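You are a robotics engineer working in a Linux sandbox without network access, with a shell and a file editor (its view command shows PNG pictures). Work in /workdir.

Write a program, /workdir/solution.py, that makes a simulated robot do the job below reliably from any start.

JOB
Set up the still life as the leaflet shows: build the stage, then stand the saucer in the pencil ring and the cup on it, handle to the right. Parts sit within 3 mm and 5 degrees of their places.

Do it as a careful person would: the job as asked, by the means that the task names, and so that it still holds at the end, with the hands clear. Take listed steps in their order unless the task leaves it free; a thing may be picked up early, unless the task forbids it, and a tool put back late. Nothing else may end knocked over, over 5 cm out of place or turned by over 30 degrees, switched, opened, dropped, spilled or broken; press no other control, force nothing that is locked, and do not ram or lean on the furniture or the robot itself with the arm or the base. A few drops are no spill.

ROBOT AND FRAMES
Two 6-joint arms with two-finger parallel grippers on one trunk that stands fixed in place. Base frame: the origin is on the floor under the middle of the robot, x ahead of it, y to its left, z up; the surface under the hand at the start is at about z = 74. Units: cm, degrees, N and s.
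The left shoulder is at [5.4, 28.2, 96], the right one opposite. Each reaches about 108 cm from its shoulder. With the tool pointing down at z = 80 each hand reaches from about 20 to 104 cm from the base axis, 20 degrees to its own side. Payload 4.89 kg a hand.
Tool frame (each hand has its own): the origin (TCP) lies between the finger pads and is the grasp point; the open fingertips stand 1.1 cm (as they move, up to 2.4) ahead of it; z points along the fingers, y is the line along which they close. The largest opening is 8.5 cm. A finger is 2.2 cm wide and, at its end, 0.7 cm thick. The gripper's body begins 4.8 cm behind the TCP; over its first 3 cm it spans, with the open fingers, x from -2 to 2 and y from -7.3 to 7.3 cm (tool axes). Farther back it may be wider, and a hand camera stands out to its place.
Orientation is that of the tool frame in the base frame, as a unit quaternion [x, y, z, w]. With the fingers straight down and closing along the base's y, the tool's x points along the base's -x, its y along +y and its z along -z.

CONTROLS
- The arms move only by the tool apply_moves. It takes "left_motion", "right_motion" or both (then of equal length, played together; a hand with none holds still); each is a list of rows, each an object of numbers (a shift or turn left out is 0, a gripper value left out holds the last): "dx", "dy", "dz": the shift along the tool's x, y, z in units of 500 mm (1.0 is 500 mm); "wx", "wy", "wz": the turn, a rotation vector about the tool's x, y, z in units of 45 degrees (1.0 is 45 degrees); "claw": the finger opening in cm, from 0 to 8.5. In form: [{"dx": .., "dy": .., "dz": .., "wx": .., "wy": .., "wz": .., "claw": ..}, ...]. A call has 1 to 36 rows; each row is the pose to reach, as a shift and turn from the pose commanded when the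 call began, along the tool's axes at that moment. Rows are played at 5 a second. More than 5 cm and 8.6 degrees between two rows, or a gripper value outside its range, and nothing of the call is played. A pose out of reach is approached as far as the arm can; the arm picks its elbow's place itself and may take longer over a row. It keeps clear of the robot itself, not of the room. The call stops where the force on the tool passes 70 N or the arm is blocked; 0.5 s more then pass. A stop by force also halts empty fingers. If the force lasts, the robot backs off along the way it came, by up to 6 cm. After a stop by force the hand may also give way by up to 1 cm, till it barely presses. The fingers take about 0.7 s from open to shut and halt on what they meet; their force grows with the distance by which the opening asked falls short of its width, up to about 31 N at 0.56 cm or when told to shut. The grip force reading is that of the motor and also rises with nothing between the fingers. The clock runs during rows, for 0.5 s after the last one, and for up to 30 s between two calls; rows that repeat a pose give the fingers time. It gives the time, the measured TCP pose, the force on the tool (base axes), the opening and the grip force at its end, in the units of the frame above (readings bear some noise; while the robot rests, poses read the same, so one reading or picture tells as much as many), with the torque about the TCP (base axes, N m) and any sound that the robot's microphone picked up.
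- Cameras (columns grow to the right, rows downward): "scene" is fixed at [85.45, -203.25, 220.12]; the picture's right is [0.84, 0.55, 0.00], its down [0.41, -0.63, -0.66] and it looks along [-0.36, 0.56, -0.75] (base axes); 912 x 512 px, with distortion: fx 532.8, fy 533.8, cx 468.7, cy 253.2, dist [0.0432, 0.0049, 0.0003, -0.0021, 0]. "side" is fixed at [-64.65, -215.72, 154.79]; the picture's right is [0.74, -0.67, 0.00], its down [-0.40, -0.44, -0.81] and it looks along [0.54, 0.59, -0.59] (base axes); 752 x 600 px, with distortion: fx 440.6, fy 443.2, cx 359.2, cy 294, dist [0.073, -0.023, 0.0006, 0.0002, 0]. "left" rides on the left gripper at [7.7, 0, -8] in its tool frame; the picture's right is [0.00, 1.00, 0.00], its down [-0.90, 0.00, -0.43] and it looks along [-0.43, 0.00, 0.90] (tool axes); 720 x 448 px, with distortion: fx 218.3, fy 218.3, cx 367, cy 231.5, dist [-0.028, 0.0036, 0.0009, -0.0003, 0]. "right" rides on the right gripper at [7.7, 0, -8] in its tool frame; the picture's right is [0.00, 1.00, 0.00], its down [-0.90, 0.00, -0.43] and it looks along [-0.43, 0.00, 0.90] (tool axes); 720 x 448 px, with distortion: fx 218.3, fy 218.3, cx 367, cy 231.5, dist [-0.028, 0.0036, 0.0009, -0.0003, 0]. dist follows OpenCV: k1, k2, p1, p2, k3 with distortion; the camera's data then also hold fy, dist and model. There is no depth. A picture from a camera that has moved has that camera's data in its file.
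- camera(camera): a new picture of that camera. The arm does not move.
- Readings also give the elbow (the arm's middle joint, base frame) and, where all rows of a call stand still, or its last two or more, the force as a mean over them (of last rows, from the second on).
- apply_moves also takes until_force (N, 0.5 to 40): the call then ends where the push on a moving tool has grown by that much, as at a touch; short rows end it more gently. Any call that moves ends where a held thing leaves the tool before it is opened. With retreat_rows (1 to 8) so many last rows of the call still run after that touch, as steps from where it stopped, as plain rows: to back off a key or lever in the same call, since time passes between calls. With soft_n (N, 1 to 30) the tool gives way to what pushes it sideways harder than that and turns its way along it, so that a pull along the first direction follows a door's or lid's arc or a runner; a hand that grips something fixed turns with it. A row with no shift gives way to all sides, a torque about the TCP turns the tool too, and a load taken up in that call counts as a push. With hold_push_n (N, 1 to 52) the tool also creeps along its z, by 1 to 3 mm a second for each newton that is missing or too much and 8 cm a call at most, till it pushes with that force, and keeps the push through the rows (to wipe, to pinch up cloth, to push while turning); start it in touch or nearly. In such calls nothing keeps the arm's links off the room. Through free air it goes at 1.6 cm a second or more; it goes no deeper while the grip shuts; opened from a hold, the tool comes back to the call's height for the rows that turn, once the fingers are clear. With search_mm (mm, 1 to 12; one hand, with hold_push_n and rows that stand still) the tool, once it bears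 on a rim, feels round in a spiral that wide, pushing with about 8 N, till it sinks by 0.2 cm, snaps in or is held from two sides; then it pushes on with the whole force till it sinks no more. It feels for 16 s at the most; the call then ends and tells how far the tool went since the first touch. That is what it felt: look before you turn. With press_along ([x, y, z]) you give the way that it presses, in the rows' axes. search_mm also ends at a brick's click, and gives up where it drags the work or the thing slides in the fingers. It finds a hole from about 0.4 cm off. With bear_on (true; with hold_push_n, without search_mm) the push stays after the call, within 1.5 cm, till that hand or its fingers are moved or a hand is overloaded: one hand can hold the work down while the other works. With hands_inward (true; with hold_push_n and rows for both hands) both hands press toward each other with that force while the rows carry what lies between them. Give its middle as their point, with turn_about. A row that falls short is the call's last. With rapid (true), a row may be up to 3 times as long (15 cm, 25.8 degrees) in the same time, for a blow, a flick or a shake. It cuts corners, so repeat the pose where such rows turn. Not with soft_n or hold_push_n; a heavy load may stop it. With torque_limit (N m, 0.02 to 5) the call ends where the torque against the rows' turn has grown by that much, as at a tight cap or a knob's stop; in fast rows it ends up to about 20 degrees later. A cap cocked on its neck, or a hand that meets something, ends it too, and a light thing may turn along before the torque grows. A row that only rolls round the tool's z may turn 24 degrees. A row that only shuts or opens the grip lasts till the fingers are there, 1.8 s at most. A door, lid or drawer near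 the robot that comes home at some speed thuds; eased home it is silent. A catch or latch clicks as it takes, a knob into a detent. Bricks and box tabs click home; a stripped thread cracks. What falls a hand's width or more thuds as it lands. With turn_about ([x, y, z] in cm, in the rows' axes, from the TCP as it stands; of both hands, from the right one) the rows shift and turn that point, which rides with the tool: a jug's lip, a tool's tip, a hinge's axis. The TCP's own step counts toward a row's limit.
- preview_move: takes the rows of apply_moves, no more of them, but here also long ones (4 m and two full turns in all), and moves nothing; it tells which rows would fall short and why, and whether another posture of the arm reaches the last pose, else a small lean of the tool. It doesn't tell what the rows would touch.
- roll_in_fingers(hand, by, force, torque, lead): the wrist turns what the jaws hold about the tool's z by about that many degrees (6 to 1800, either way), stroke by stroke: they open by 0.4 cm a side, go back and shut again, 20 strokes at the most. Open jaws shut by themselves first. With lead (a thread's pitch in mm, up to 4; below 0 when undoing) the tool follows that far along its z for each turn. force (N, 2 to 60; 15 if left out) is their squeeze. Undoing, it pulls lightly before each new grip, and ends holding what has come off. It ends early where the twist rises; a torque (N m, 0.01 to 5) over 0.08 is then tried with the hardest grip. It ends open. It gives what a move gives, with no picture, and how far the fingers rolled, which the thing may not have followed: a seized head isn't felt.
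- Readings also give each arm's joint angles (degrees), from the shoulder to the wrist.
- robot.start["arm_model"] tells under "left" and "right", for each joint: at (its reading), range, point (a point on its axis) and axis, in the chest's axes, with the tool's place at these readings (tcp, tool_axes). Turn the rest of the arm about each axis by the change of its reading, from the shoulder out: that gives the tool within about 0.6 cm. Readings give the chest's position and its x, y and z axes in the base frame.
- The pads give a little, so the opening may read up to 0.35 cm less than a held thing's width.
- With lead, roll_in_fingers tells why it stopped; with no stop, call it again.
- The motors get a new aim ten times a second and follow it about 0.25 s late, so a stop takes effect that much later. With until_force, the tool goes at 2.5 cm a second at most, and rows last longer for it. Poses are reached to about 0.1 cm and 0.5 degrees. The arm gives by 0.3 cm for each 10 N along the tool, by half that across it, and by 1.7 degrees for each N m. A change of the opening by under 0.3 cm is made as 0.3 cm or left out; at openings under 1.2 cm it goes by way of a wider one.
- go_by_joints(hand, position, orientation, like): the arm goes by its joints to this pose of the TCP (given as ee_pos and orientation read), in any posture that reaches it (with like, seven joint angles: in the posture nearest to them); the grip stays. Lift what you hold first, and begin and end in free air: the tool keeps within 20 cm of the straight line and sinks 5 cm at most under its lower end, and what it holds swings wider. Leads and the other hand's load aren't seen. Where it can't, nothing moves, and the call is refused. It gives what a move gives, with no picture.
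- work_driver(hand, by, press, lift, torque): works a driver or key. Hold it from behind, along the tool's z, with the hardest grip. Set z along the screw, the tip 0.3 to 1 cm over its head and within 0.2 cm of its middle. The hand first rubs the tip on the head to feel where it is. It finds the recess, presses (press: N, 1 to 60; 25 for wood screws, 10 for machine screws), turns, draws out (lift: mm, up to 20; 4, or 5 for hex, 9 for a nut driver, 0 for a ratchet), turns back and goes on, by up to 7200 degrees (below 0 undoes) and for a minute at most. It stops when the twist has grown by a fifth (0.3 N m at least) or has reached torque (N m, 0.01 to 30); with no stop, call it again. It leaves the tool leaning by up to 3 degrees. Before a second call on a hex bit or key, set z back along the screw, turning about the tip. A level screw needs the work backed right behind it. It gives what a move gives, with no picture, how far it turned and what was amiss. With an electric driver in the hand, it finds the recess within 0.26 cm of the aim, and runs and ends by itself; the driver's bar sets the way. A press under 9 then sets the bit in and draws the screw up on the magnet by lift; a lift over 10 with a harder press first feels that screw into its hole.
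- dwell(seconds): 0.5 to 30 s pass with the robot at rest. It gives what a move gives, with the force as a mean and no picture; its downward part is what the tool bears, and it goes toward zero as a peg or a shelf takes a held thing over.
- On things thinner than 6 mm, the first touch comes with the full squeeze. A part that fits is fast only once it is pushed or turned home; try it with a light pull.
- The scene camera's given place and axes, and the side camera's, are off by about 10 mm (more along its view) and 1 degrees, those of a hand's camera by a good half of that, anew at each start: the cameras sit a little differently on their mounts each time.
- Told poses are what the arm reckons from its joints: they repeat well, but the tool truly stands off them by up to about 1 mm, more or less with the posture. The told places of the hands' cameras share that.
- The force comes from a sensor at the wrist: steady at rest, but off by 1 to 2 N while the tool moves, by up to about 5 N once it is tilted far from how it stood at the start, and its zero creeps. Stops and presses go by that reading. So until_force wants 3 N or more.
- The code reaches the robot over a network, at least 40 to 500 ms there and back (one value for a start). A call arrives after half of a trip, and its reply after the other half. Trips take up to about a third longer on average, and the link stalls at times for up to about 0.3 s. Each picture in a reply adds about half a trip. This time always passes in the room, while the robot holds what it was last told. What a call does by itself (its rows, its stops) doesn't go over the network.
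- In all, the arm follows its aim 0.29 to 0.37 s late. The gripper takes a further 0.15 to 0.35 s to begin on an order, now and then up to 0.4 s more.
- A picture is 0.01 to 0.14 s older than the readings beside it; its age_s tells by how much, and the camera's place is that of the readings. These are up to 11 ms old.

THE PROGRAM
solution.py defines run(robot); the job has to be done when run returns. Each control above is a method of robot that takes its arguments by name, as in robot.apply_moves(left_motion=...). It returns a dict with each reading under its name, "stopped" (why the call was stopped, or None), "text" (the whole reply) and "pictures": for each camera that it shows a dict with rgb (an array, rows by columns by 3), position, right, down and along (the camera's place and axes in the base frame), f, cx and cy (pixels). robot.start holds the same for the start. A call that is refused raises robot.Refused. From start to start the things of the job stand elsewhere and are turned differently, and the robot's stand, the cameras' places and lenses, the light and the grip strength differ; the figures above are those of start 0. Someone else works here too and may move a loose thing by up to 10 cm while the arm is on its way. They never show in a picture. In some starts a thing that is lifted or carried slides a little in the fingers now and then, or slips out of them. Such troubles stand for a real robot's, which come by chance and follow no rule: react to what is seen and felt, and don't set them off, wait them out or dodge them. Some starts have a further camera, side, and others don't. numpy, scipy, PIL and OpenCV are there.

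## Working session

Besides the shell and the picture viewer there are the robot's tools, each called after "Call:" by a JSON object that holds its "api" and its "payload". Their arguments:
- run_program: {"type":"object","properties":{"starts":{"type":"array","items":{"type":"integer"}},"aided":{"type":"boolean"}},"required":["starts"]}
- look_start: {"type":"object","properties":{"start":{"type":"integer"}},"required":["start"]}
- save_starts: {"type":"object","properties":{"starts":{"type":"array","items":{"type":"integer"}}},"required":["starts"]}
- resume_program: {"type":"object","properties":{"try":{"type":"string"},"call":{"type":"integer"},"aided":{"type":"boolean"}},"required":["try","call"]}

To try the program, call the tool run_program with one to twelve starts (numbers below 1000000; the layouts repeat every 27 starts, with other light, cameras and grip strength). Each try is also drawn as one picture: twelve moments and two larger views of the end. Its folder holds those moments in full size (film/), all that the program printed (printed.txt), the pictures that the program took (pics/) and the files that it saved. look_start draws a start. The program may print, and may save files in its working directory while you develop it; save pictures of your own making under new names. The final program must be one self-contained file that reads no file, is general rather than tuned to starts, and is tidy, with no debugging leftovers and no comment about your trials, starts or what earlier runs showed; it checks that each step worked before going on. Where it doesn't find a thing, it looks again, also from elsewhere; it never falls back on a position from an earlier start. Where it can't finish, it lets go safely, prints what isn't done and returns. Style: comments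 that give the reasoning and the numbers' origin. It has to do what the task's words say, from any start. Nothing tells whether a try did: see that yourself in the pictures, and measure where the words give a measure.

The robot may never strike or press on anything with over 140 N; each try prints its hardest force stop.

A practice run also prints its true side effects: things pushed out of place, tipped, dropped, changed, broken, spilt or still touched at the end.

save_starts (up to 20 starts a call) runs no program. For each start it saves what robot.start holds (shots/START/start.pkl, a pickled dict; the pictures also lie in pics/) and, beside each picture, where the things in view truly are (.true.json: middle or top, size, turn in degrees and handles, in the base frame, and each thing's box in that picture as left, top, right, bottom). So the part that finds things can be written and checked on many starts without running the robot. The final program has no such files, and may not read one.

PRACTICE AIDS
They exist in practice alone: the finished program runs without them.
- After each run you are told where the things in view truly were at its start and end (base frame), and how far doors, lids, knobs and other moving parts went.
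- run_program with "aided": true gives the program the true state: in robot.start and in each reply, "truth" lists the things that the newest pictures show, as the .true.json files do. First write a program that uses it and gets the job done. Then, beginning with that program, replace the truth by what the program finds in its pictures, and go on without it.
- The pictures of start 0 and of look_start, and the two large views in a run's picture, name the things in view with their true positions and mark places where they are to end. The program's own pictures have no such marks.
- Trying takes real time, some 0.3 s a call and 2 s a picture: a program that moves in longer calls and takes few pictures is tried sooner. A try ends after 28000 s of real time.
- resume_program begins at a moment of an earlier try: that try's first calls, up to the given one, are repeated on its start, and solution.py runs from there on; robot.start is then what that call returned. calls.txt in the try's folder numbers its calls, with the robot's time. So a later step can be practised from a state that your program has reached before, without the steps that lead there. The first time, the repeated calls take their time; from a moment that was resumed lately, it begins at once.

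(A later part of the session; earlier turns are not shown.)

```bash
cd /workdir; cat src/c_vision.py
```

```text
# --------------------------------------------------------------------------------- vision

GAMMA = 1.8     # from grey levels to light, as the cameras' blurred edges show it


def widen(mask, by):
    return cv2.dilate(mask.view(np.uint8), np.ones((2 * by + 1, 2 * by + 1), np.uint8)) > 0


class Lens:
    """From a camera's frame to its pixels and back, with OpenCV's distortion."""

    def __init__(self, picture):
        self.focus = np.array([picture["f"], picture.get("fy", picture["f"])])
        self.centre = np.array([picture["cx"], picture["cy"]])
        self.dist = np.array(picture.get("dist", np.zeros(5)), float)
        self.size = np.array(picture["rgb"].shape[1::-1])
        columns, rows = np.meshgrid(*(np.arange(1.5, n + 1.5, 4) for n in self.size))
        self.coarse_rays = self.rays(np.dstack([columns, rows]))

    def rays(self, pixels):
        flat = ((pixels - self.centre) / self.focus).reshape(-1, 1, 2)
        flat = cv2.undistortPoints(flat, np.eye(3), self.dist).reshape(pixels.shape)
        return unit(np.concatenate([flat, np.ones_like(flat[..., :1])], -1))

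    def pixels(self, points):
        """Points behind the camera come out far outside the picture."""
        x, y, z = np.moveaxis(points, -1, 0)
        z = np.maximum(z, 0.3 * np.hypot(x, y) + 1e-9)
        x, y = x / z, y / z
        k1, k2, p1, p2, k3 = self.dist
        r2 = x * x + y * y
        scale = 1 + r2 * (k1 + r2 * (k2 + r2 * k3)) + 2 * (p1 * y + p2 * x)
        return np.stack([x * scale + p2 * r2, y * scale + p1 * r2], -1) * self.focus + self.centre

    def holds(self, pixels, border=3):
        column, row = pixels[..., 0], pixels[..., 1]
        return ((np.minimum(column, row) > border) & (column < self.size[0] - 1 - border)
                & (row < self.size[1] - 1 - border))

    def look_up(self, image, pixels, coarseness=1):
        index = (np.clip(pixels + 0.5, 0, self.size - 1) / coarseness).astype(int)
        return image[index[..., 1], index[..., 0]]

    def enlarge(self, coarse):
        return coarse.repeat(4, 0).repeat(4, 1)[:self.size[1], :self.size[0]]

    def depth_of(self, centres, radii):
        """A coarse picture of how far off the nearest of some spheres is."""
        ahead = centres[:, 2] > -radii
        centres, radii = centres[ahead], radii[ahead]
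        along = (self.coarse_rays @ centres.T).astype(np.float32)
        hit = (along > 0) & (along ** 2 > length(centres) ** 2 - radii ** 2)
        return np.where(hit, along - radii, np.inf).min(2)

    def shows(self, points, depth):
        """Which points lie in the picture and in front of such spheres."""
        pixels = self.pixels(points)
        return self.holds(pixels) & (length(points) < self.look_up(depth, pixels, 4))


class View:
    """A hand camera's picture, with where it was taken from and what the arms hide in it."""

    def __init__(self, arm, other, picture):
        self.arm, self.lens, self.told = arm, arm.lens, told_pose(picture)
        self.rgb = cv2.GaussianBlur(np.asarray(picture["rgb"], np.float32), (0, 0), 0.6)
        self.nudge = np.eye(4)      # how far the arm's reckoning is off in this posture
        (own, own_radii), (far, far_radii) = (a.spheres(a.pose, a.gap) for a in (arm, other))
        centres = apply(inverse(self.pose), np.vstack([own[0, :-2], far[0]]))
        self.arm_depth = self.lens.depth_of(centres, np.r_[own_radii[:-2], far_radii] + 0.15)
        self.masks = self.sort_colours()

    @property
    def pose(self):
        return self.told @ self.arm.mount @ self.nudge

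    @property
    def eye(self):
        return place(self.pose)

    def pixels(self, points):
        return self.lens.pixels(apply(inverse(self.pose), points))

    def shows(self, points):
        return self.lens.shows(apply(inverse(self.pose), points), self.arm_depth)

    def meet(self, rays, height):
        """Where rays of the camera's frame come down to a height."""
        rays = rays @ self.pose[:3, :3].T
        return self.eye + rays * ((height - self.eye[2]) / np.minimum(rays[..., 2], -1e-3))[..., None]

    def sort_colours(self):
        """A mask for each material.

        The tones are log(R/G), log(G/B) and log(G), less those of the grey work board, which
        takes out the camera's cast and exposure. The limits lie between the materials' tones.
        """
        red, green, blue = cv2.split(np.log(cv2.GaussianBlur(self.rgb, (0, 0), 0.6) + 4))
        tones = np.dstack([red - green, green - blue, green])
        if self.arm.grey is None:
            # The board is by far the largest thing of a neutral colour under the hand.
            below = self.meet(self.lens.coarse_rays, BENCH_Z) - place(self.arm.pose)
            coarse = tones[::4, ::4][length(below[..., :2]) < 28]
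            neutral = coarse[(np.abs(coarse[:, :2]) < 0.22).all(1) & (coarse[:, 2] > 4)]
            if len(neutral) < 300:
                raise Trouble("the work board is not in view")
            some = RANDOM.choice(neutral, 300)
            alike = (np.abs(some - some[:, None]) < [0.02, 0.02, 0.15]).all(2)
            self.arm.grey = np.median(some[alike[alike.sum(1).argmax()]], 0)
        u, v, light = cv2.split(tones - self.arm.grey)
        warmth, redness = u + v, u - v
        ground = (np.hypot(u, v) < 0.03) | (np.hypot(u - 0.2, v - 0.3) < 0.03)
        ground &= np.abs(light) < 0.35
        if ground.sum() > 5000:
            light -= np.median(light[ground])
        black = (light < -0.95) & (warmth < 0.48)
        pale = (warmth < 0.26) & (v < 0.16) & ~black
        white = pale & (light > 0.21)
        bench = (np.abs(warmth - 0.5) < 0.14) & (redness < -0.06) & (light > -0.6)
        grey = (np.abs(warmth) < 0.085) & (np.abs(redness) < 0.07) & ~white & ~black
        # Where the board's edge blurs into the bench, it has the tone of china in the shade.
        seam = widen(bench, 3) & widen(~widen(~grey, 1), 3)
        # A rail's shaded side has the warm tone that the bench throws on it.
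        ruddy = (warmth <= 1.0) & (redness > -0.025) | (light < -1.0) & (redness < 0.05)
        # The black panel is a reddish grey where it faces the lamps, and warm from below.
        sooty = (light < -0.55) & (redness > 0.045) & (warmth < 0.2) | (light < -1.6) & (warmth < 0.6)
        # The brighter the light on the orange panel, the paler it is.
        orange = ((warmth > 1.0) | (warmth > 0.65) & (warmth + light > 0.5)) & (redness > 0.05)
        return dict(
            black=black & (u > 0.03) | sooty, white=white, bench=bench, grey=grey,
            stone=white | pale & ~grey & ~seam & (warmth > 0) & (np.abs(redness) < 0.07),
            orange=orange, brown=ruddy & (warmth > 0.22) & (light < 0.05) & ~black & ~orange,
            pine=(warmth > 0.6) & (redness < -0.04))

    def cover(self, things):
        """The pixels that things take up, with a margin."""
        image = np.zeros(self.rgb.shape[:2], np.uint8)
        for thing in things:
            points = apply(inverse(self.pose), thing.hull)
            points = points[points[:, 2] > 0.3 * length(points)]
            if len(points) > 2:
                cv2.fillConvexPoly(image, cv2.convexHull(self.lens.pixels(points).astype(np.int32)), 1)
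        return widen(image, 3)


class Edges:
    """What a view shows across a thing's model edges, up to `reach` pixels to either side."""

    def __init__(self, view, thing, solids, reach, by_colour):
        eye, axes = view.eye, thing.pose[:3, :3].T
        point, along, side, kind = thing.shape.outline(apply(inverse(thing.pose), eye))
        point, along, side = apply(thing.pose, point), along @ axes, side @ axes
        sight = unit(eye - point)
        clear = point + 0.1 * sight + 0.02 * side * (kind != MARK)[:, None]
        seen = view.shows(point) & (np.abs((along * sight).sum(1)) < 0.985) & ~solids.hide(eye, clear)
        self.view, self.thing, self.point, self.kind = view, thing, point[seen], kind[seen]
        self.offsets = np.arange(-reach, reach + 0.1, 0.5)
        if not seen.any():
            return
        pixel = view.pixels(self.point)
        slope = (view.pixels(self.point[:, None] + 0.01 * np.eye(3)) - pixel[:, None]) / 0.01
        tangent = unit((along[seen, :, None] * slope).sum(1))
        normal = tangent[:, ::-1] * [1, -1]
        normal *= np.where(((side[seen, :, None] * slope).sum(1) * normal).sum(1) < 0, -1, 1)[:, None]
        # Pixels along the normal for each cm that the point shifts.
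        self.gain = (slope * normal[:, None]).sum(2)
        steps = np.arange(-reach - 2.5, reach + 2.6, 0.5)
        self.scan(pixel[:, None] + steps[:, None] * normal[:, None], tangent[:, None], by_colour)

    def scan(self, path, tangent, by_colour):
        """Find the steps in colour along the paths, and how well each suits its edge (0 to 1)."""
        def sample(image, at):
            return cv2.remap(image, at.astype(np.float32), None, cv2.INTER_LINEAR,
                             borderMode=cv2.BORDER_REPLICATE)

        rgb = sum(sample(self.view.rgb, path + k * tangent) for k in (-1, 0, 1)) / 3
        # The lens blurs light, not grey levels, so the steepest place is sought in light.
        light = (rgb / 255) ** GAMMA
        steep = length(light[:, 6:-2] - light[:, 2:-6])
        before, here, after = steep[:, :-2], steep[:, 1:-1], steep[:, 2:]
        self.fine = 0.25 * (after - before) / np.maximum(2 * here - before - after, 1e-9)
        change = np.log(rgb[:, 7:-3] + 25) - np.log(rgb[:, 3:-7] + 25)
        contrast = (change ** 2).sum(2)
        self.merit = ((here > before) & (here >= after)) * contrast / (contrast + 0.12 ** 2)
        own = sample(self.view.masks[self.thing.shape.colour].view(np.uint8), path)
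        inside, outside = np.maximum(own[:, :-10], own[:, 2:-8]), own[:, 10:]
        suits = (1 - self.thing.shape.trust * (1 - inside)) * (1 - 0.4 * outside)
        self.merit *= np.choose(self.kind[:, None], [
            change.sum(2) < 0, suits if by_colour else 0.8, 0.4])

    def rates(self, centre):
        """Pixels that each edge moves for a cm of shift and a degree of turn about a centre."""
        return np.c_[self.gain, np.radians(np.cross(self.point - centre, self.gain))]

    def nearest(self, width):
        """For each edge the best step near it: its offset in pixels and its merit."""
        best = (self.merit * np.exp(-0.5 * (self.offsets / width) ** 2)).argmax(1)
        rows = np.arange(len(best))
        return self.offsets[best] + np.clip(self.fine[rows, best], -0.3, 0.3), self.merit[rows, best]


def edges_of(things, views, scene, reach):
    solids = scene.screens()
    found = (Edges(view, thing, solids, reach, not scene.shades(thing))
             for view in views for thing in things)
    return [edges for edges in found if len(edges.point)]


def support(things, views, scene):
    """How well the views bear out the things' poses (0 to 1)."""
    merits = [np.zeros(0)]
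    for edges in edges_of(things, views, scene, 2):
        offset, merit = edges.nearest(1.0)
        merits.append((merit * np.exp(-0.5 * offset ** 2))[edges.kind != CREASE])
    merits = np.concatenate(merits)
    # A few points can match by chance, so they count for less.
    return merits.sum() / (len(merits) + 20)


class Body:
    """Things that move as one in a fit, and how unsure their pose is (cm and degrees)."""

    def __init__(self, things, sideways, upward, tilt, yaw, centre=None):
        self.things = things
        self.centre = things[0].middle if centre is None else centre
        self.doubt = np.array([sideways, sideways, upward, tilt, tilt, yaw], float) + 1e-3
        self.moved = np.zeros(6)

    def move(self, step):
        motion = shift(step[:3]) @ turn(step[3:], self.centre)
        for thing in self.things:
            thing.pose = motion @ thing.pose
        self.centre = self.centre + step[:3]
        self.moved += step

    def snap(self, views, scene, reach=18):
        """Move to where most edges meet a step, by a random search that narrows down."""
        found = edges_of(self.things, views, scene, reach)
        if not found:
            return
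        merit = np.pad(np.vstack([edges.merit for edges in found]), ((0, 0), (12, 12)))
        rates = 2 * np.vstack([edges.rates(self.centre) for edges in found])
        keep = RANDOM.permutation(len(merit))[:500]
        merit, rates = merit[keep].astype(np.float32), rates[keep].astype(np.float32)
        columns = merit.shape[1]
        best = np.zeros((1, 6))
        for scale in 0.7 ** np.arange(9):
            width = 2 + 4 * scale
            soft = np.minimum(cv2.GaussianBlur(merit, (25, 1), width) * 2.5 * width, 1).ravel()
            steps = np.vstack([best, RANDOM.choice(best, 500)
                               + RANDOM.normal(size=(500, 6)) * self.doubt * scale])
            index = np.clip(steps.astype(np.float32) @ rates.T + columns / 2, 0, columns - 1)
            score = soft[index.astype(np.int32) + columns * np.arange(len(merit))].mean(1)
            score -= 0.003 * (((steps + self.moved) / self.doubt) ** 2).sum(1)
            best = steps[np.argsort(-score)[:15]]
        self.move(best[0])


def fit(bodies, views, scene, snap=True):
    """Fit the bodies' edges to the views, by robust Gauss-Newton steps.

    Each view may be off by what the arm's reckoning allows (0.5 mm, 0.1 degree). Things seen
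    in one picture share that error, so their poses against each other come out much finer.
    """
    for body in bodies if snap else ():
        body.snap(views, scene)
    doubt = np.concatenate([body.doubt for body in bodies] + [[0.05] * 3 + [0.1] * 3] * len(views))
    nudges = np.zeros((len(views), 6))
    for width in (2.0, 1.4, 1.0, 0.8):
        matrix = np.diag(doubt ** -2)
        pull = -matrix @ np.concatenate([body.moved for body in bodies] + list(nudges))
        for i, body in enumerate(bodies):
            for edges in edges_of(body.things, views, scene, 4):
                offset, merit = edges.nearest(width)
                rates = np.zeros((len(offset), len(doubt) // 6, 6))
                rates[:, i] = edges.rates(body.centre)
                in_camera = edges.rates(edges.view.eye).reshape(-1, 3) @ edges.view.pose[:3, :3]
                rates[:, len(bodies) + views.index(edges.view)] = -in_camera.reshape(-1, 6)
                rates = rates.reshape(len(offset), -1)
                weighted = rates.T * merit / (1 + (offset / width) ** 2) ** 2
                matrix += weighted @ rates
                pull += weighted @ offset
        steps = np.linalg.solve(matrix, pull).reshape(-1, 6)
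        for body, step in zip(bodies, steps):
            body.move(step)
        nudges += steps[len(bodies):]
        for view, nudge in zip(views, nudges):
            view.nudge = shift(nudge[:3]) @ turn(nudge[3:])
    supports = [support(body.things, views, scene) for body in bodies]
    for view in views:
        view.nudge = np.eye(4)
    return supports


class Silhouette:
    """Where a view shows a colour that none of the known things accounts for."""
< truncated lines 298-383 >
...        for colour, points in (shape.patches or {shape.colour: hull}).items() for view in views]
    ground = solids_of(t for t in scene.known() if t not in (thing, scene.backdrop))
    hull = hull[:24] - middle
    lever = np.maximum(length(hull[:, None] * (1 - np.eye(3))).max(0), 2)

    def cost(poses):
        afloat = np.abs(ground.distance(carried(poses, hull)).min(1))
        wrong, hidden = np.swapaxes([clue.misfit(carried(poses, points), not shape.patches)
                                     for clue, points in clues], 0, 1)
        # No view may speak against the pose, and one at least has to show the thing.
        return ((wrong + 0.05 * hidden).mean(0) + 0.6 * (wrong + hidden).min(0)
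                + 0.06 * np.maximum(afloat - 0.1, 0) + ~scene.on_bench(place(poses)))

    def seeds(rest, clue):
        count = 1500 // len(views)
        height = BENCH_Z + RANDOM.choice([0, BOARD_HEIGHT], count) - apply(rest, hull)[:, 2].min()
        at = clue.view.meet(clue.view.lens.rays(RANDOM.choice(clue.spots, count)), height)
        return frames(rotations(RANDOM.uniform(0, 360, (count, 1)) * Z) @ rest[:3, :3], at)

    telling = [clue for clue, _ in clues[-len(views):] if len(clue.spots)]
    if not telling:
        return []
    groups = [climb(np.concatenate([seeds(rest, clue) for clue in telling]), cost, lever, False)
              for rest in shape.rests]
    groups.append(climb(np.concatenate(groups), cost, lever, may_tilt))
    cornered = [pose for clue in telling if shape.is_panel for pose in clue.corner_poses(shape)]
    best = np.array([poses[0] for poses in groups] + sorted(cornered, key=lambda p: cost(p[None])[0])[:4])
    return list(best[cost(best) < 0.55] @ shift(-middle))


def seek(thing, views, scene, may_tilt=True):
    """Find a thing anywhere in the views, set its pose and tell how well that is borne out."""
    def fitted(pose, doubt=1.0):
        thing.pose = pose
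        body = Body([thing], *doubt * np.array([0.5, 0.4, 8 * may_tilt, 8]))
        quality = fit([body], views, scene)[0] * (not scene.runs_through_post(thing))
        # Other things being equal, it is not upside down.
        return quality - 0.05 * (thing.pose[2, 2] < -0.7), thing.pose

    def as_it_is(pose):
        thing.pose = pose
        return support([thing], views, scene), pose

    def best(results, count):
        return sorted(results, key=lambda result: -result[0])[:count]

    likely = scene.haunts(thing) + ([] if thing.pose is None else [thing.pose])
    results = [fitted(pose) for pose in guesses(thing, views, scene, may_tilt)]
    results += [fitted(pose, 0.5) for pose in likely]
    # A fit can settle on a pose that is end for end, and then leans a little to make up for it.
    for _, pose in best(results, 3):
        for variant in (pose, scene.laid_flat(thing.shape, pose)):
            doubles = best((as_it_is(variant @ double) for double in thing.shape.doubles), 2)
            results += [fitted(double, 0.4) for _, double in doubles]
    (quality, thing.pose), = best(results + [(0.0, None)], 1)
    return quality


def seek_load(arm, views, scene):
    """Find a held part, set its pose and tell how well that is borne out.

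    It can slide down between the fingers' pads by some cm, and turn between them.
    """
    part, tool = arm.load, arm.pose

    def fitted(pose, doubt=1.0):
        part.pose = pose
        body = Body([part], *doubt * np.array([0.35, 0.5, 4, 3]), centre=place(tool))
        return fit([body], views, scene)[0] - toll(part.pose), part.pose

    def toll(pose):
        """Other things being equal, it sits as it did."""
        told = apply(tool @ arm.hold, part.shape.middle)
        return 0.01 * length(apply(pose, part.shape.middle) - told)

    def borne_out(pose):
        part.pose = pose
        return support([part], views, scene) - toll(pose)

    def best(results):
        return max(results, key=lambda result: result[0])

    down = unit(-tool[2, :3] * [1, 0, 1])
    result = best(fitted(tool @ shift(slide * down) @ turn(pivot * Y) @ arm.hold)
                  for slide in (0, 1.3, 2.6) for pivot in range(-30, 31, 10))
    # Long edges fit anywhere along their length, so only the ends tell how far it has slid.
    for axis in (Z, X):
        poses = [result[1] @ shift(by * axis) for by in np.arange(-2.5, 2.5, 0.1)]
        result = best([result, fitted(max(poses, key=borne_out), 0.4)])
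    if len(part.shape.entries) > 1:     # a rail or a panel may be held the other way round
        result = best(fitted(result[1] @ double, 0.4) for double in part.shape.doubles)
    quality, part.pose = result
    return quality


def has_gone(thing, views, scene):
    """Whether the views look at the thing's known place and do not show its colour there."""
    shape, screens = thing.shape, scene.screens(without=[thing])
    inner = shape.middle + 0.7 * (spread(shape.hull, 20) - shape.middle)
    hits = []
    for view, (colour, points) in itertools.product(views, (shape.patches or {shape.colour: inner}).items()):
        points = apply(thing.pose, points)
        points = points[view.shows(points) & ~screens.hide(view.eye, points) & (length(points - view.eye) < 60)]
        hits.extend(view.lens.look_up(widen(view.masks[colour], 3), view.pixels(points)))
    if len(hits) <= 10 or np.mean(hits) >= shape.trust - 0.1:
        return False
    # Shade and glare change a colour, but they leave the edges.
    return support([thing], views, scene) < 0.5


def pose_error(pose, goal, shape):
    """How far the thing's farthest point is from where the nearest twin of the goal has it."""
    points = apply(pose, shape.hull)
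    return min(((length(points - apply(goal @ twin, shape.hull)).max(), goal @ twin)
                for twin in shape.twins), key=lambda result: result[0])


def calibrate(arm, sightings):
    """Set the camera's mount from the floor's pose as each of several views has it.

    The floor lies level and still, so the mount is the one that makes all views agree.
    Returns the floor's pose and each view's remaining error in pixels.
    """
    marks = np.vstack([SOCKETS, PENCIL_RING + 9 * ring(12)])
    seen = [view.pixels(apply(pose, marks)) for view, pose in sightings]

    def unpack(x):
        return shift(x[:3]) @ turn(x[3:6]), level(x[6:9], x[9])

    def errors(x):
        mount, floor = unpack(x)
        return np.array([arm.lens.pixels(apply(inverse(view.told @ mount) @ floor, marks)) - pixels
                         for (view, _), pixels in zip(sightings, seen)])

    last = sightings[-1][1]
    # The mount is off by about 0.5 cm and 0.5 degree, which is worth a pixel of error.
    x = least_squares(lambda x: np.r_[errors(x).ravel(), x[:6]], np.r_[np.zeros(6), place(last), yaw_of(last)],
                      loss="soft_l1").x
    arm.mount, floor = unpack(x)
    return floor, np.sqrt((errors(x) ** 2).mean((1, 2)))


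def rectangle(views, colour, allowed=None):
    """The rectangle on the bench's level that holds all large patches of a colour.

    Its pose has the long side as x, toward the robot's right.
    """
    x, y = np.mgrid[30:140, -100:100]
    grid = np.dstack([x, y, np.full(x.shape, BENCH_Z + BOARD_HEIGHT / 2)])
    image = np.any([view.lens.look_up(view.masks[colour], view.pixels(grid)) & view.shows(grid)
                    for view in views], 0)
    if allowed:
        image &= allowed(grid, margin=3)
    image = cv2.morphologyEx(image.view(np.uint8), cv2.MORPH_OPEN, np.ones((3, 3), np.uint8))
    _, labels, stats, _ = cv2.connectedComponentsWithStats(image)
    large = (labels > 0) & (stats[labels, cv2.CC_STAT_AREA] > 60)
    if large.sum() < 800:
        raise Trouble("the bench and the work board are not in view")
    corners = cv2.boxPoints(cv2.minAreaRect(grid[large][:, :2].astype(np.float32)))
    short, long = sorted([corners[1] - corners[0], corners[2] - corners[1]], key=length)
    yaw = np.degrees(np.arctan2(long[1], long[0])) % 180 - 180
    return level([*corners.mean(0), BENCH_Z], yaw), length(long) / 2, length(short) / 2


class Scene:
    """All that stands before the robot, as far as it has been found."""

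    def __init__(self):
        self.bench = Thing("bench", Shape("bench"))
        self.board = Thing("work board", board_shape())
        self.backdrop = Thing("shirt and leaflet", backdrop_shape())
        self.floor = Thing("stage floor", floor_shape())
        self.posts = [Thing("post", post_shape()) for _ in SOCKETS]
        self.back_panel = Thing("orange back panel", panel_shape(18.2, "orange"))
        self.side_panel = Thing("black side panel", panel_shape(14.2, "black"))
        self.long_rail = Thing("long cap rail", rail_shape(SPAN_X, lap_below=True))
        self.short_rail = Thing("short cap rail", rail_shape(SPAN_Y, lap_below=False))
        self.saucer = Thing("saucer", saucer_shape())
        self.cup = Thing("cup", cup_shape())
        self.parts = [*self.posts, self.back_panel, self.side_panel, self.long_rail,
                      self.short_rail, self.saucer, self.cup]
        self.mounted = []   # the parts that are in their places

    def known(self):
        things = [self.bench, self.board, self.backdrop, self.floor, *self.parts]
        return [thing for thing in things if thing.pose is not None]

    def stage(self):
        return [self.floor, *self.mounted]

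    def loose(self):
        return [part for part in self.parts if part not in self.mounted]

    def wall(self):
        """The bench's left end stands against a wall."""
        return self.bench.pose @ shift(-(self.bench.shape.boxes[0][1][0] + 11) * X), [10, 150, 150]

    def seats(self, part):
        """Where the leaflet has a part, in the floor's frame; a post may take any free socket."""
        if part in self.posts:
            sockets = zip(SOCKETS, apply(self.floor.pose, SOCKETS))
            return [shift(local) for local, at in sockets
                    if all(length(post.at - at) > 2 for post in self.mounted if post is not part)]
        return [{self.back_panel: shift(SPAN_Y * Y),
                 self.side_panel: level(-SPAN_X * X, 90),
                 self.long_rail: shift([0, SPAN_Y, POST_HEIGHT]),
                 self.short_rail: level([-SPAN_X, 0, POST_HEIGHT], -90),
                 self.saucer: shift(PENCIL_RING),
                 self.cup: shift(PENCIL_RING + SAUCER_WELL * Z)}[part]]

    def goals(self, part):
        return [self.floor.pose @ seat @ twin for seat in self.seats(part) for twin in part.shape.twins]

    def racks(self):
        """Where the board holds the posts and the panels ready."""
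        racked = [shift([x, 10, 2.1]) for x in (-25, -32, -39)]
        racked += [shift([31, 12.9, 0]), level([-19.9, -5, 0], 90)]
        return dict(zip(self.parts, self.board.pose @ np.array(racked)))

    def vacant(self, thing, poses):
        """Those of the poses at which no other post stands."""
        taken = [post.at for post in self.posts if post is not thing and post.pose is not None]
        return [pose for pose in poses if all(length(place(pose) - at) > 2 for at in taken)]

    def free_racks(self, thing):
        alike = self.posts if thing in self.posts else [thing]
        return self.vacant(thing, [pose for part, pose in self.racks().items() if part in alike])

    def haunts(self, thing):
        """The free places that could hold a part up off the ground: its rack and its seats."""
        if thing not in self.parts or self.floor.pose is None:
            return []
        seats = [self.floor.pose @ seat for seat in self.seats(thing)]
        return self.free_racks(thing) + self.vacant(thing, seats)

    def laid_flat(self, shape, pose):
        """The pose, tipped over its lowest point onto a face and put on the nearest top."""
        axes, hull = np.vstack([pose[:3, :3].T, -pose[:3, :3].T]), apply(pose, shape.hull)
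        flat = turn(swing(axes[axes[:, 2].argmax()], Z), hull[hull[:, 2].argmin()]) @ pose
        tops = self.board.at[2] + np.array([-BOARD_HEIGHT, 0, FLOOR_HEIGHT])
        return shift(min(tops - apply(flat, shape.hull)[:, 2].min(), key=abs) * Z) @ flat

    def settle(self, thing):
        """A low thing that is within 3.5 mm of lying flat on a top does lie flat on it."""
        flat = self.laid_flat(thing.shape, thing.pose)
        hull = apply(flat, thing.shape.hull)
        if np.ptp(hull[:, 2]) < 5.5 and length(hull - thing.hull).max() < 0.35:
            thing.pose = flat

    def runs_through_post(self, thing):
        """Whether a pose has a thing over a cm deep in a post, as the floor's rim taken for a rail."""
        hull = thing.shape.hull
        core = apply(thing.pose, hull - np.clip(hull - thing.shape.middle, -1, 1))
        posts = Solids(box for post in self.mounted[:3] for box in post.boxes()[:1])
        return posts.distance(core).min() < 0

    def shades(self, thing):
        """Whether a thing is china between the stage's walls, which darken and tint it."""
        return (thing in (self.saucer, self.cup) and self.side_panel in self.mounted
                and length(thing.at - self.floor.at) < 12)

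    def screens(self, without=()):
        """What can hide an edge: all but the slabs of bench and board, which lie under all."""
        return Solids(box for thing in self.known() if thing not in (self.backdrop, *without)
                      for box in thing.boxes()[thing in (self.bench, self.board):])

    def on_bench(self, points, margin=0.0):
        local = apply(inverse(self.bench.pose), points)[..., :2]
        return (np.abs(local) < self.bench.shape.boxes[0][1][:2] - margin).all(-1)

    def find_ground(self, views):
        self.bench.pose, half_x, half_y = rectangle(views, "bench")
        self.bench.shape = Shape("bench")
        self.bench.shape.block([-half_x, -half_y, -4], [half_x, half_y, 0], edges=False)
        self.board.pose = shift(BOARD_HEIGHT * Z) @ rectangle(views, "grey", self.on_bench)[0]
        fit([Body([self.board], 1.5, 0.3, 0, 1.5)], views, self)
        self.backdrop.pose = self.board.pose

    def follow_board(self, views):
        """Measure the board anew. It is loose, and what is on it goes along with it."""
        board, before = self.board, self.board.pose
        riders = [thing for thing in (self.floor, *self.parts) if thing.pose is not None
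                  and thing.hull[:, 2].min() > board.at[2] - 0.5]
        rough = rectangle(views, "grey", self.on_bench)[0]
        rough[2, 3], results = board.at[2], []
        for board.pose, doubt in ((before, 0.7), (rough, 1.5)):
            results.append((fit([Body([board], doubt, 0, 0, doubt)], views, self)[0], board.pose))
        _, board.pose = max(results, key=lambda result: result[0])
        if effort(before, board.pose) > 0.5:    # less than that is the error of these far views
            for thing in riders:
                thing.pose = board.pose @ inverse(before) @ thing.pose
```

```bash
cd /workdir; cat src/e_hands.py; sed -n 295,385p src/c_vision.py
```

```text
# ---------------------------------------------------------------------- moving and looking

FOUND = 0.35    # a right pose has 0.4 to 0.9 of its edges borne out, a wrong one 0.3 at most
LIKELY = 0.25   # enough to keep clear of a place, and to have a closer look at it


class Hands:
    """Moves the arms clear of the scene, and takes pictures."""

    def __init__(self, robot):
        self.robot, self.scene = robot, Scene()
        self.arms = [Arm(name, robot.start) for name in ("left", "right")]

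    def other(self, arm):
        return self.arms[arm is self.arms[0]]

    def room(self, arm, other_poses=()):
        return Room(self.scene, arm, other=self.other(arm), other_poses=other_poses)

    def call(self, arm, rows, **options):
        """Play rows and take the readings. Returns why the call stopped, or None."""
        try:
            reply = self.robot.apply_moves(**{arm.name + "_motion": rows}, **options)
        except self.robot.Refused as refusal:
            raise Trouble(f"a move was refused: {refusal}") from refusal
        for each in self.arms:
            each.read(reply)
        load, stopped = arm.load, reply["stopped"]
        if load and ("left the tool" in str(stopped) or not load.shape.fills(arm.gap)):
            arm.load = load.pose = None
            raise Trouble(f"the {load.name} has slipped out of the fingers")
        return stopped

    def play(self, arm, poses, **options):
        """Move through poses. Returns why the arm stopped short, or None."""
        while len(poses):
            steps = inverse(arm.pose) @ poses[:34]
            turns = Rotation.from_matrix(steps[:, :3, :3]).as_rotvec(degrees=True)
            count = np.argmax(np.r_[length(turns) > 160, True])
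            rows = [dict(zip(("dx", "dy", "dz", "wx", "wy", "wz"), row))
                    for row in np.c_[place(steps) / 50, turns / 45][:count].tolist()]
            # Two rows at rest let the arm catch up, so that readings and pictures are steady.
            stopped = self.call(arm, rows + 2 * rows[-1:], **options)
            if stopped or effort(arm.pose, poses[count - 1]) > 1.6:
                return stopped or "it fell short"
            poses = poses[count:]
        return None

    def move(self, arm, goal, step, **options):
        """Go straight to a pose, by `step` cm a row."""
        return self.play(arm, arm.line(arm.pose, goal, step), **options)

    def grip(self, arm, opening):
        self.call(arm, [{"claw": opening}] * 4)

    def go(self, room, goal):
        """Go to a pose by a clear way; False if there is none."""
        arm = room.arm
        legs = room.route(goal, step=2.5 if arm.load else 4.0)
        if not legs:
            return False
        # A row at rest at each bend keeps the arm from cutting the corner.
        poses = np.concatenate([[arm.pose]] + [part for leg in legs for part in (leg, leg[-1:])])
        stopped = self.play(arm, poses[1:])
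        if stopped:
            self.move(arm, poses[max(effort(arm.pose, poses).argmin() - 2, 0)], 1.0)
            raise Trouble(f"the {arm.name} arm stopped on its way: {stopped}")
        return True

    def travel(self, arm, goal):
        if not self.go(self.room(arm), goal):
            if not self.other(arm).load:
                self.park(self.other(arm))
            if not self.go(self.room(arm), goal):
                raise Trouble(f"there is no clear way for the {arm.name} arm")

    def park(self, arm):
        """Take a hand up and back to its own side, from where it overlooks the bench."""
        rest = tool_pose([62, 38 * arm.side, BENCH_Z + 38])
        if effort(arm.pose, rest) > 2 and not self.go(self.room(arm), rest):
            self.move(arm, shift(5 * Z) @ arm.pose @ shift(-4 * Z), 0.5, until_force=12)
            self.go(self.room(arm), rest)

    def view(self, arm):
        return View(arm, self.other(arm), self.robot.camera(camera=arm.name)["pictures"][arm.name])

    def look(self, arm, points, count, distances, elevations, through=(), earlier=(), keep_clear=()):
        """Take up to `count` pictures of some points, each from another side."""
        views = []
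        for _ in range(count):
            room = self.room(arm, keep_clear)
            for pose in room.viewpoints(points, self.scene.screens(without=through),
                                        [*earlier, *views], distances, elevations):
                if self.go(room, pose):
                    views.append(self.view(arm))
                    break
        return views

    def look_at(self, arm, thing, count, distances, elevations, earlier=()):
        self.park(self.other(arm))
        return self.look(arm, spread(thing.hull, 16), count, distances, elevations, [thing], earlier)

    def overview(self, number):
        """A picture from high up by each hand: from the front, from the back or from the side."""
        x, y, height, yaw, lean = [(74, 24, 38, 0, (0, 0)), (84, 32, 31, -150, (22, 0)),
                                   (68, 38, 34, -70, (10, -15))][number % 3]
        for arm in self.arms:
            pose = tool_pose([x, y * arm.side, BENCH_Z + height], yaw * arm.side, (lean[0], lean[1] * arm.side))
            if self.scene.board.pose is None:
                self.move(arm, pose, 4.0)
            else:
                self.go(self.room(arm), self.room(arm).within_reach(pose))
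        return [self.view(arm) for arm in self.arms]


class Surveyor(Hands):
    """Finds the things and keeps their poses up to date."""

    def survey(self):
        scene, views = self.scene, []
        for number in range(3):
            try:
                views += self.overview(number)
                scene.find_ground(views)
            except Trouble as trouble:
                print("looking again:", trouble)
                continue
            if seek(scene.floor, views, scene, may_tilt=False) > FOUND:
                break
        else:
            raise Trouble("the stage floor was not found")
        self.find_racked(views)
        for arm in self.arms:
            self.calibrate(arm)
        views = self.overview(1) + self.overview(0)
        fit([Body([scene.board], 1.0, 0.3, 0, 1.0)], views, scene)
        # The floor lies on the board, and its height is known far better.
        scene.board.pose[2, 3] = scene.floor.at[2] - FLOOR_HEIGHT
        scene.bench.pose[2, 3] = scene.board.at[2] - BOARD_HEIGHT
        scene.backdrop.pose = scene.board.pose
        self.find_racked(views)
        self.update(views)

    def find_racked(self, views):
        """Posts and panels are first looked for in the board's rack and stands."""
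        racks = self.scene.racks()
        for part, pose in racks.items():
            part.pose = pose
        for part in racks:
            fit([Body([part], 0.4, 0.1, 2, 1.5, centre=part.at)], views, self.scene)

    def calibrate(self, arm):
        """Measure how a camera sits on its hand, from six views of the floor."""
        scene, floor, sightings = self.scene, self.scene.floor, []
        for _ in range(16):
            for view in self.look_at(arm, floor, 1, (22, 36), (50, 88), [view for view, _ in sightings]):
                before = floor.pose
                if fit([Body([floor], 0.8, 0.8, 1.0, 1.5)], [view], scene)[0] > 0.6:
                    sightings.append((view, floor.pose))
                    floor.pose = before
                else:
                    floor.pose = before
                    if has_gone(floor, [view], scene):
                        self.find_stage([view])
                        sightings = []
            if len(sightings) >= 6:
                mount = arm.mount
                pose, errors = calibrate(arm, sightings)
                if errors.max() < 0.5:
                    floor.pose = pose
                    return
                # The views disagree, so one is wrong or the floor was moved between them.
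                arm.mount = mount
                del sightings[errors.argmax()]
        raise Trouble(f"the {arm.name} camera could not be calibrated")

    def update(self, views):
        """Find those loose parts again that have been moved, or are not known."""
        scene = self.scene
        lying = [part for part in scene.loose() if all(arm.load is not part for arm in self.arms)]
        # A lost part comes first, since it may have fallen on another and hide it.
        for part in sorted(lying, key=lambda part: part.pose is not None):
            if part.pose is None or has_gone(part, views, scene):
                part.pose = None
                if seek(part, views, scene) < LIKELY:
                    part.pose = None

    def find_stage(self, views, newcomers=()):
        """Measure where the floor stands with all that is on it, seeking it if it was moved."""
        scene, floor = self.scene, self.scene.floor
        stage = [*scene.stage(), *newcomers]
        if fit([Body(stage, 0.4, 0, 0, 1.5)], views, scene)[0] > FOUND and not has_gone(floor, views, scene):
            return
        before, poses = floor.pose, [thing.pose for thing in stage]
        for thing in stage[1:]:
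            thing.pose = None
        found = seek(floor, views, scene, may_tilt=False) > FOUND
        motion = floor.pose @ inverse(before) if found else np.eye(4)
        for thing, pose in zip(stage, poses):
            thing.pose = motion @ pose
        if not found:
            raise Trouble("the stage is not in sight")

    def review(self):
        """Look over the bench anew."""
        views = self.overview(1) + self.overview(0)
        self.scene.follow_board(views)
        self.update(views)
        self.find_stage(views)

    def glance(self, arm, part):
        """Make sure from close by that a lying part has not been moved, and touch up its pose."""
        scene, before, middle, views = self.scene, part.pose, part.middle, [self.view(arm)]
        gone = has_gone(part, views, scene)
        quality, = fit([Body([part], 0.15, 0.03, 0.5, 1.0)], views, scene)
        refined = part.pose if quality > FOUND else before
        elsewhere = seek(part, views, scene) > max(quality + 0.2, 0.5)
        if gone or elsewhere and length(part.middle - middle) > 1.5:
            part.pose = None
            raise Trouble(f"the {part.name} has been moved")
        part.pose = refined

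    def inspect(self, part):
        """Measure a loose part from close by, after looking round for it if need be."""
        scene, views = self.scene, []
        for number in range(3):
            if part.pose is None:
                views += self.overview(number)
                self.update(views)
        if part.pose is None:
            raise Trouble(f"the {part.name} was not found")
        arm = self.arms[int(part.middle[1] < 0)]
        if part.is_tall:
            errors = (pose_error(part.pose, pose, part.shape) for pose in scene.haunts(part))
            part.pose = next((pose for error, pose in errors if error < 3), part.pose)
            views = self.look_at(arm, part, 2, (22, 30), (30, 70))
            quality, = fit([Body([part], 0.3, 0.05, 2, 1.5, centre=part.at)], views, scene)
        else:
            # Low views show at which end a rail has its lap, and how a cup lies.
            views = self.look_at(arm, part, 3, (23, 32) if part.shape.is_panel else (16, 23), (32, 70))
            quality = 0
        if quality < FOUND and seek(part, views, scene) < FOUND:
            part.pose = None
            raise Trouble(f"the {part.name} is not where it was")
        scene.settle(part)
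        pose = part.pose
        self.update(views)
        part.pose = pose



class Silhouette:
    """Where a view shows a colour that none of the known things accounts for."""

    WAYS = ring(16)[:, :2].T

    def __init__(self, view, colour, scene, sought):
        self.view = view
        known = [t for t in scene.known() if t is not sought]
        # Blurred edges of the orange panel look brown, and china is white or stone by its light.
        family = {colour, dict(white="stone", stone="white", brown="orange").get(colour)}
        alike = [t for t in known if family & {t.shape.colour, *t.shape.patches}]
        beside = ~scene.on_bench(view.meet(view.lens.coarse_rays, BENCH_Z), margin=-3)
        taken = view.cover(alike) | view.lens.enlarge(beside)
        arms = view.lens.enlarge(np.isfinite(view.arm_depth))
        self.unsure = taken | arms | view.cover(t for t in known if t in scene.parts)
        # Thin streaks count only next to a solid patch, as the cup's handle is.
        mask = view.masks[colour] & ~taken
        mask &= widen(~widen(~mask, 2), 25 if colour == "stone" else 4)
        self.mask, self.spots = mask, np.argwhere(mask)[:, ::-1].astype(float)
        self.gap, self.blob = cv2.distanceTransformWithLabels((~mask).view(np.uint8), cv2.DIST_L2, 3)
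        self.extents = np.full((self.blob.max() + 1, 16), -np.inf)
        rim = mask & widen(~mask, 1)
        np.maximum.at(self.extents, self.blob[rim], np.argwhere(rim)[:, ::-1] @ self.WAYS)

    def corner_poses(self, shape):
        """Poses of a panel's middle that put its corners on those of a large patch."""
        corners = np.array([[-1, 0, -1], [1, 0, -1], [1, 0, 1], [-1, 0, 1]]) * np.ptp(shape.hull, 0) / 2
        patches, _ = cv2.findContours(self.mask.view(np.uint8), cv2.RETR_EXTERNAL, cv2.CHAIN_APPROX_SIMPLE)
        for hull in (cv2.convexHull(patch) for patch in patches if cv2.contourArea(patch) > 500):
            quad = cv2.approxPolyN(hull, 4).reshape(-1, 2) if len(hull) > 4 else hull[:, 0]
            rays = self.view.lens.rays(quad.astype(float))
            for first in range(2) if len(quad) == 4 else ():
                _, turns, shifts, _ = cv2.solvePnPGeneric(
                    corners, np.roll(rays[:, :2] / rays[:, 2:], first, 0), np.eye(3), None,
                    flags=cv2.SOLVEPNP_IPPE)
                for rotvec, at in zip(turns, shifts):
                    if np.isfinite([rotvec, at]).all():
                        yield self.view.pose @ shift(at.ravel()) @ turn(np.degrees(rotvec.ravel()))

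    def misfit(self, points, whole):
        """For each set of points, the share that lies off the colour: in sight, and hidden.

        A point counts in full from 1.5 cm off. Colour that sticks out beyond the points counts
        too, if they stand for the whole thing.
        """
        lens, local = self.view.lens, apply(inverse(self.view.pose), points)
        pixels = lens.pixels(local)
        scale = np.abs(local[..., 2]).mean(1, keepdims=True) / lens.focus[0] / 1.5
        off = np.where(lens.holds(pixels), np.minimum(1, lens.look_up(self.gap, pixels) * scale), 1)
        hidden = lens.look_up(self.unsure, pixels) | ~lens.holds(pixels)
        cost = (off * ~hidden).mean(1)
        if whole:
            centre = pixels.mean(1)
            beyond = self.extents[lens.look_up(self.blob, centre)] - (pixels @ self.WAYS).max(1)
            on_blob = lens.look_up(self.gap, centre) * scale[:, 0] < 1
            cost += on_blob * np.clip((beyond - 1) * scale, 0, 0.5).mean(1)
        return cost, (off * hidden).mean(1)


def climb(poses, cost, lever, may_tilt):
    """Improve the best of the poses by ever smaller random steps; the worst drop out."""
    costs = cost(poses)
    for scale in 1.5 * 0.84 ** np.arange(15):
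        poses = poses[np.argsort(costs)[:int(5 + 14 * scale)]]
        tries = np.repeat(poses, 24, 0)
        steps = RANDOM.normal(size=(len(tries), 6)) * scale * (RANDOM.random((len(tries), 6)) < 0.5)
        steps[::24] = 0
        axes = tries[:, :3, :3]
        if may_tilt:
            turned = axes @ rotations(np.degrees(steps[:, 3:] / lever))
        else:
            turned = rotations(np.degrees(steps[:, 3:] * Z / lever.max())) @ axes
        tries = frames(turned, place(tries) + (axes @ steps[:, :3, None])[..., 0])
        table = cost(tries).reshape(-1, 24)
        poses, costs = tries[24 * np.arange(len(table)) + table.argmin(1)], table.min(1)
    return poses[np.argsort(costs)]


def guesses(thing, views, scene, may_tilt):
    """Poses at which the thing would show its colours where the views do.

    There is one for each way in which it can lie on a level top, and one in which it may lean.
    A panel's corners give some more.
    """
    shape, middle = thing.shape, thing.shape.middle
    hull = spread(shape.hull, 48)
    clues = [(Silhouette(view, colour, scene, thing), points - middle)
             for colour, points in (shape.patches or {shape.colour: hull}).items() for view in views]
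    ground = solids_of(t for t in scene.known() if t not in (thing, scene.backdrop))
    hull = hull[:24] - middle
```

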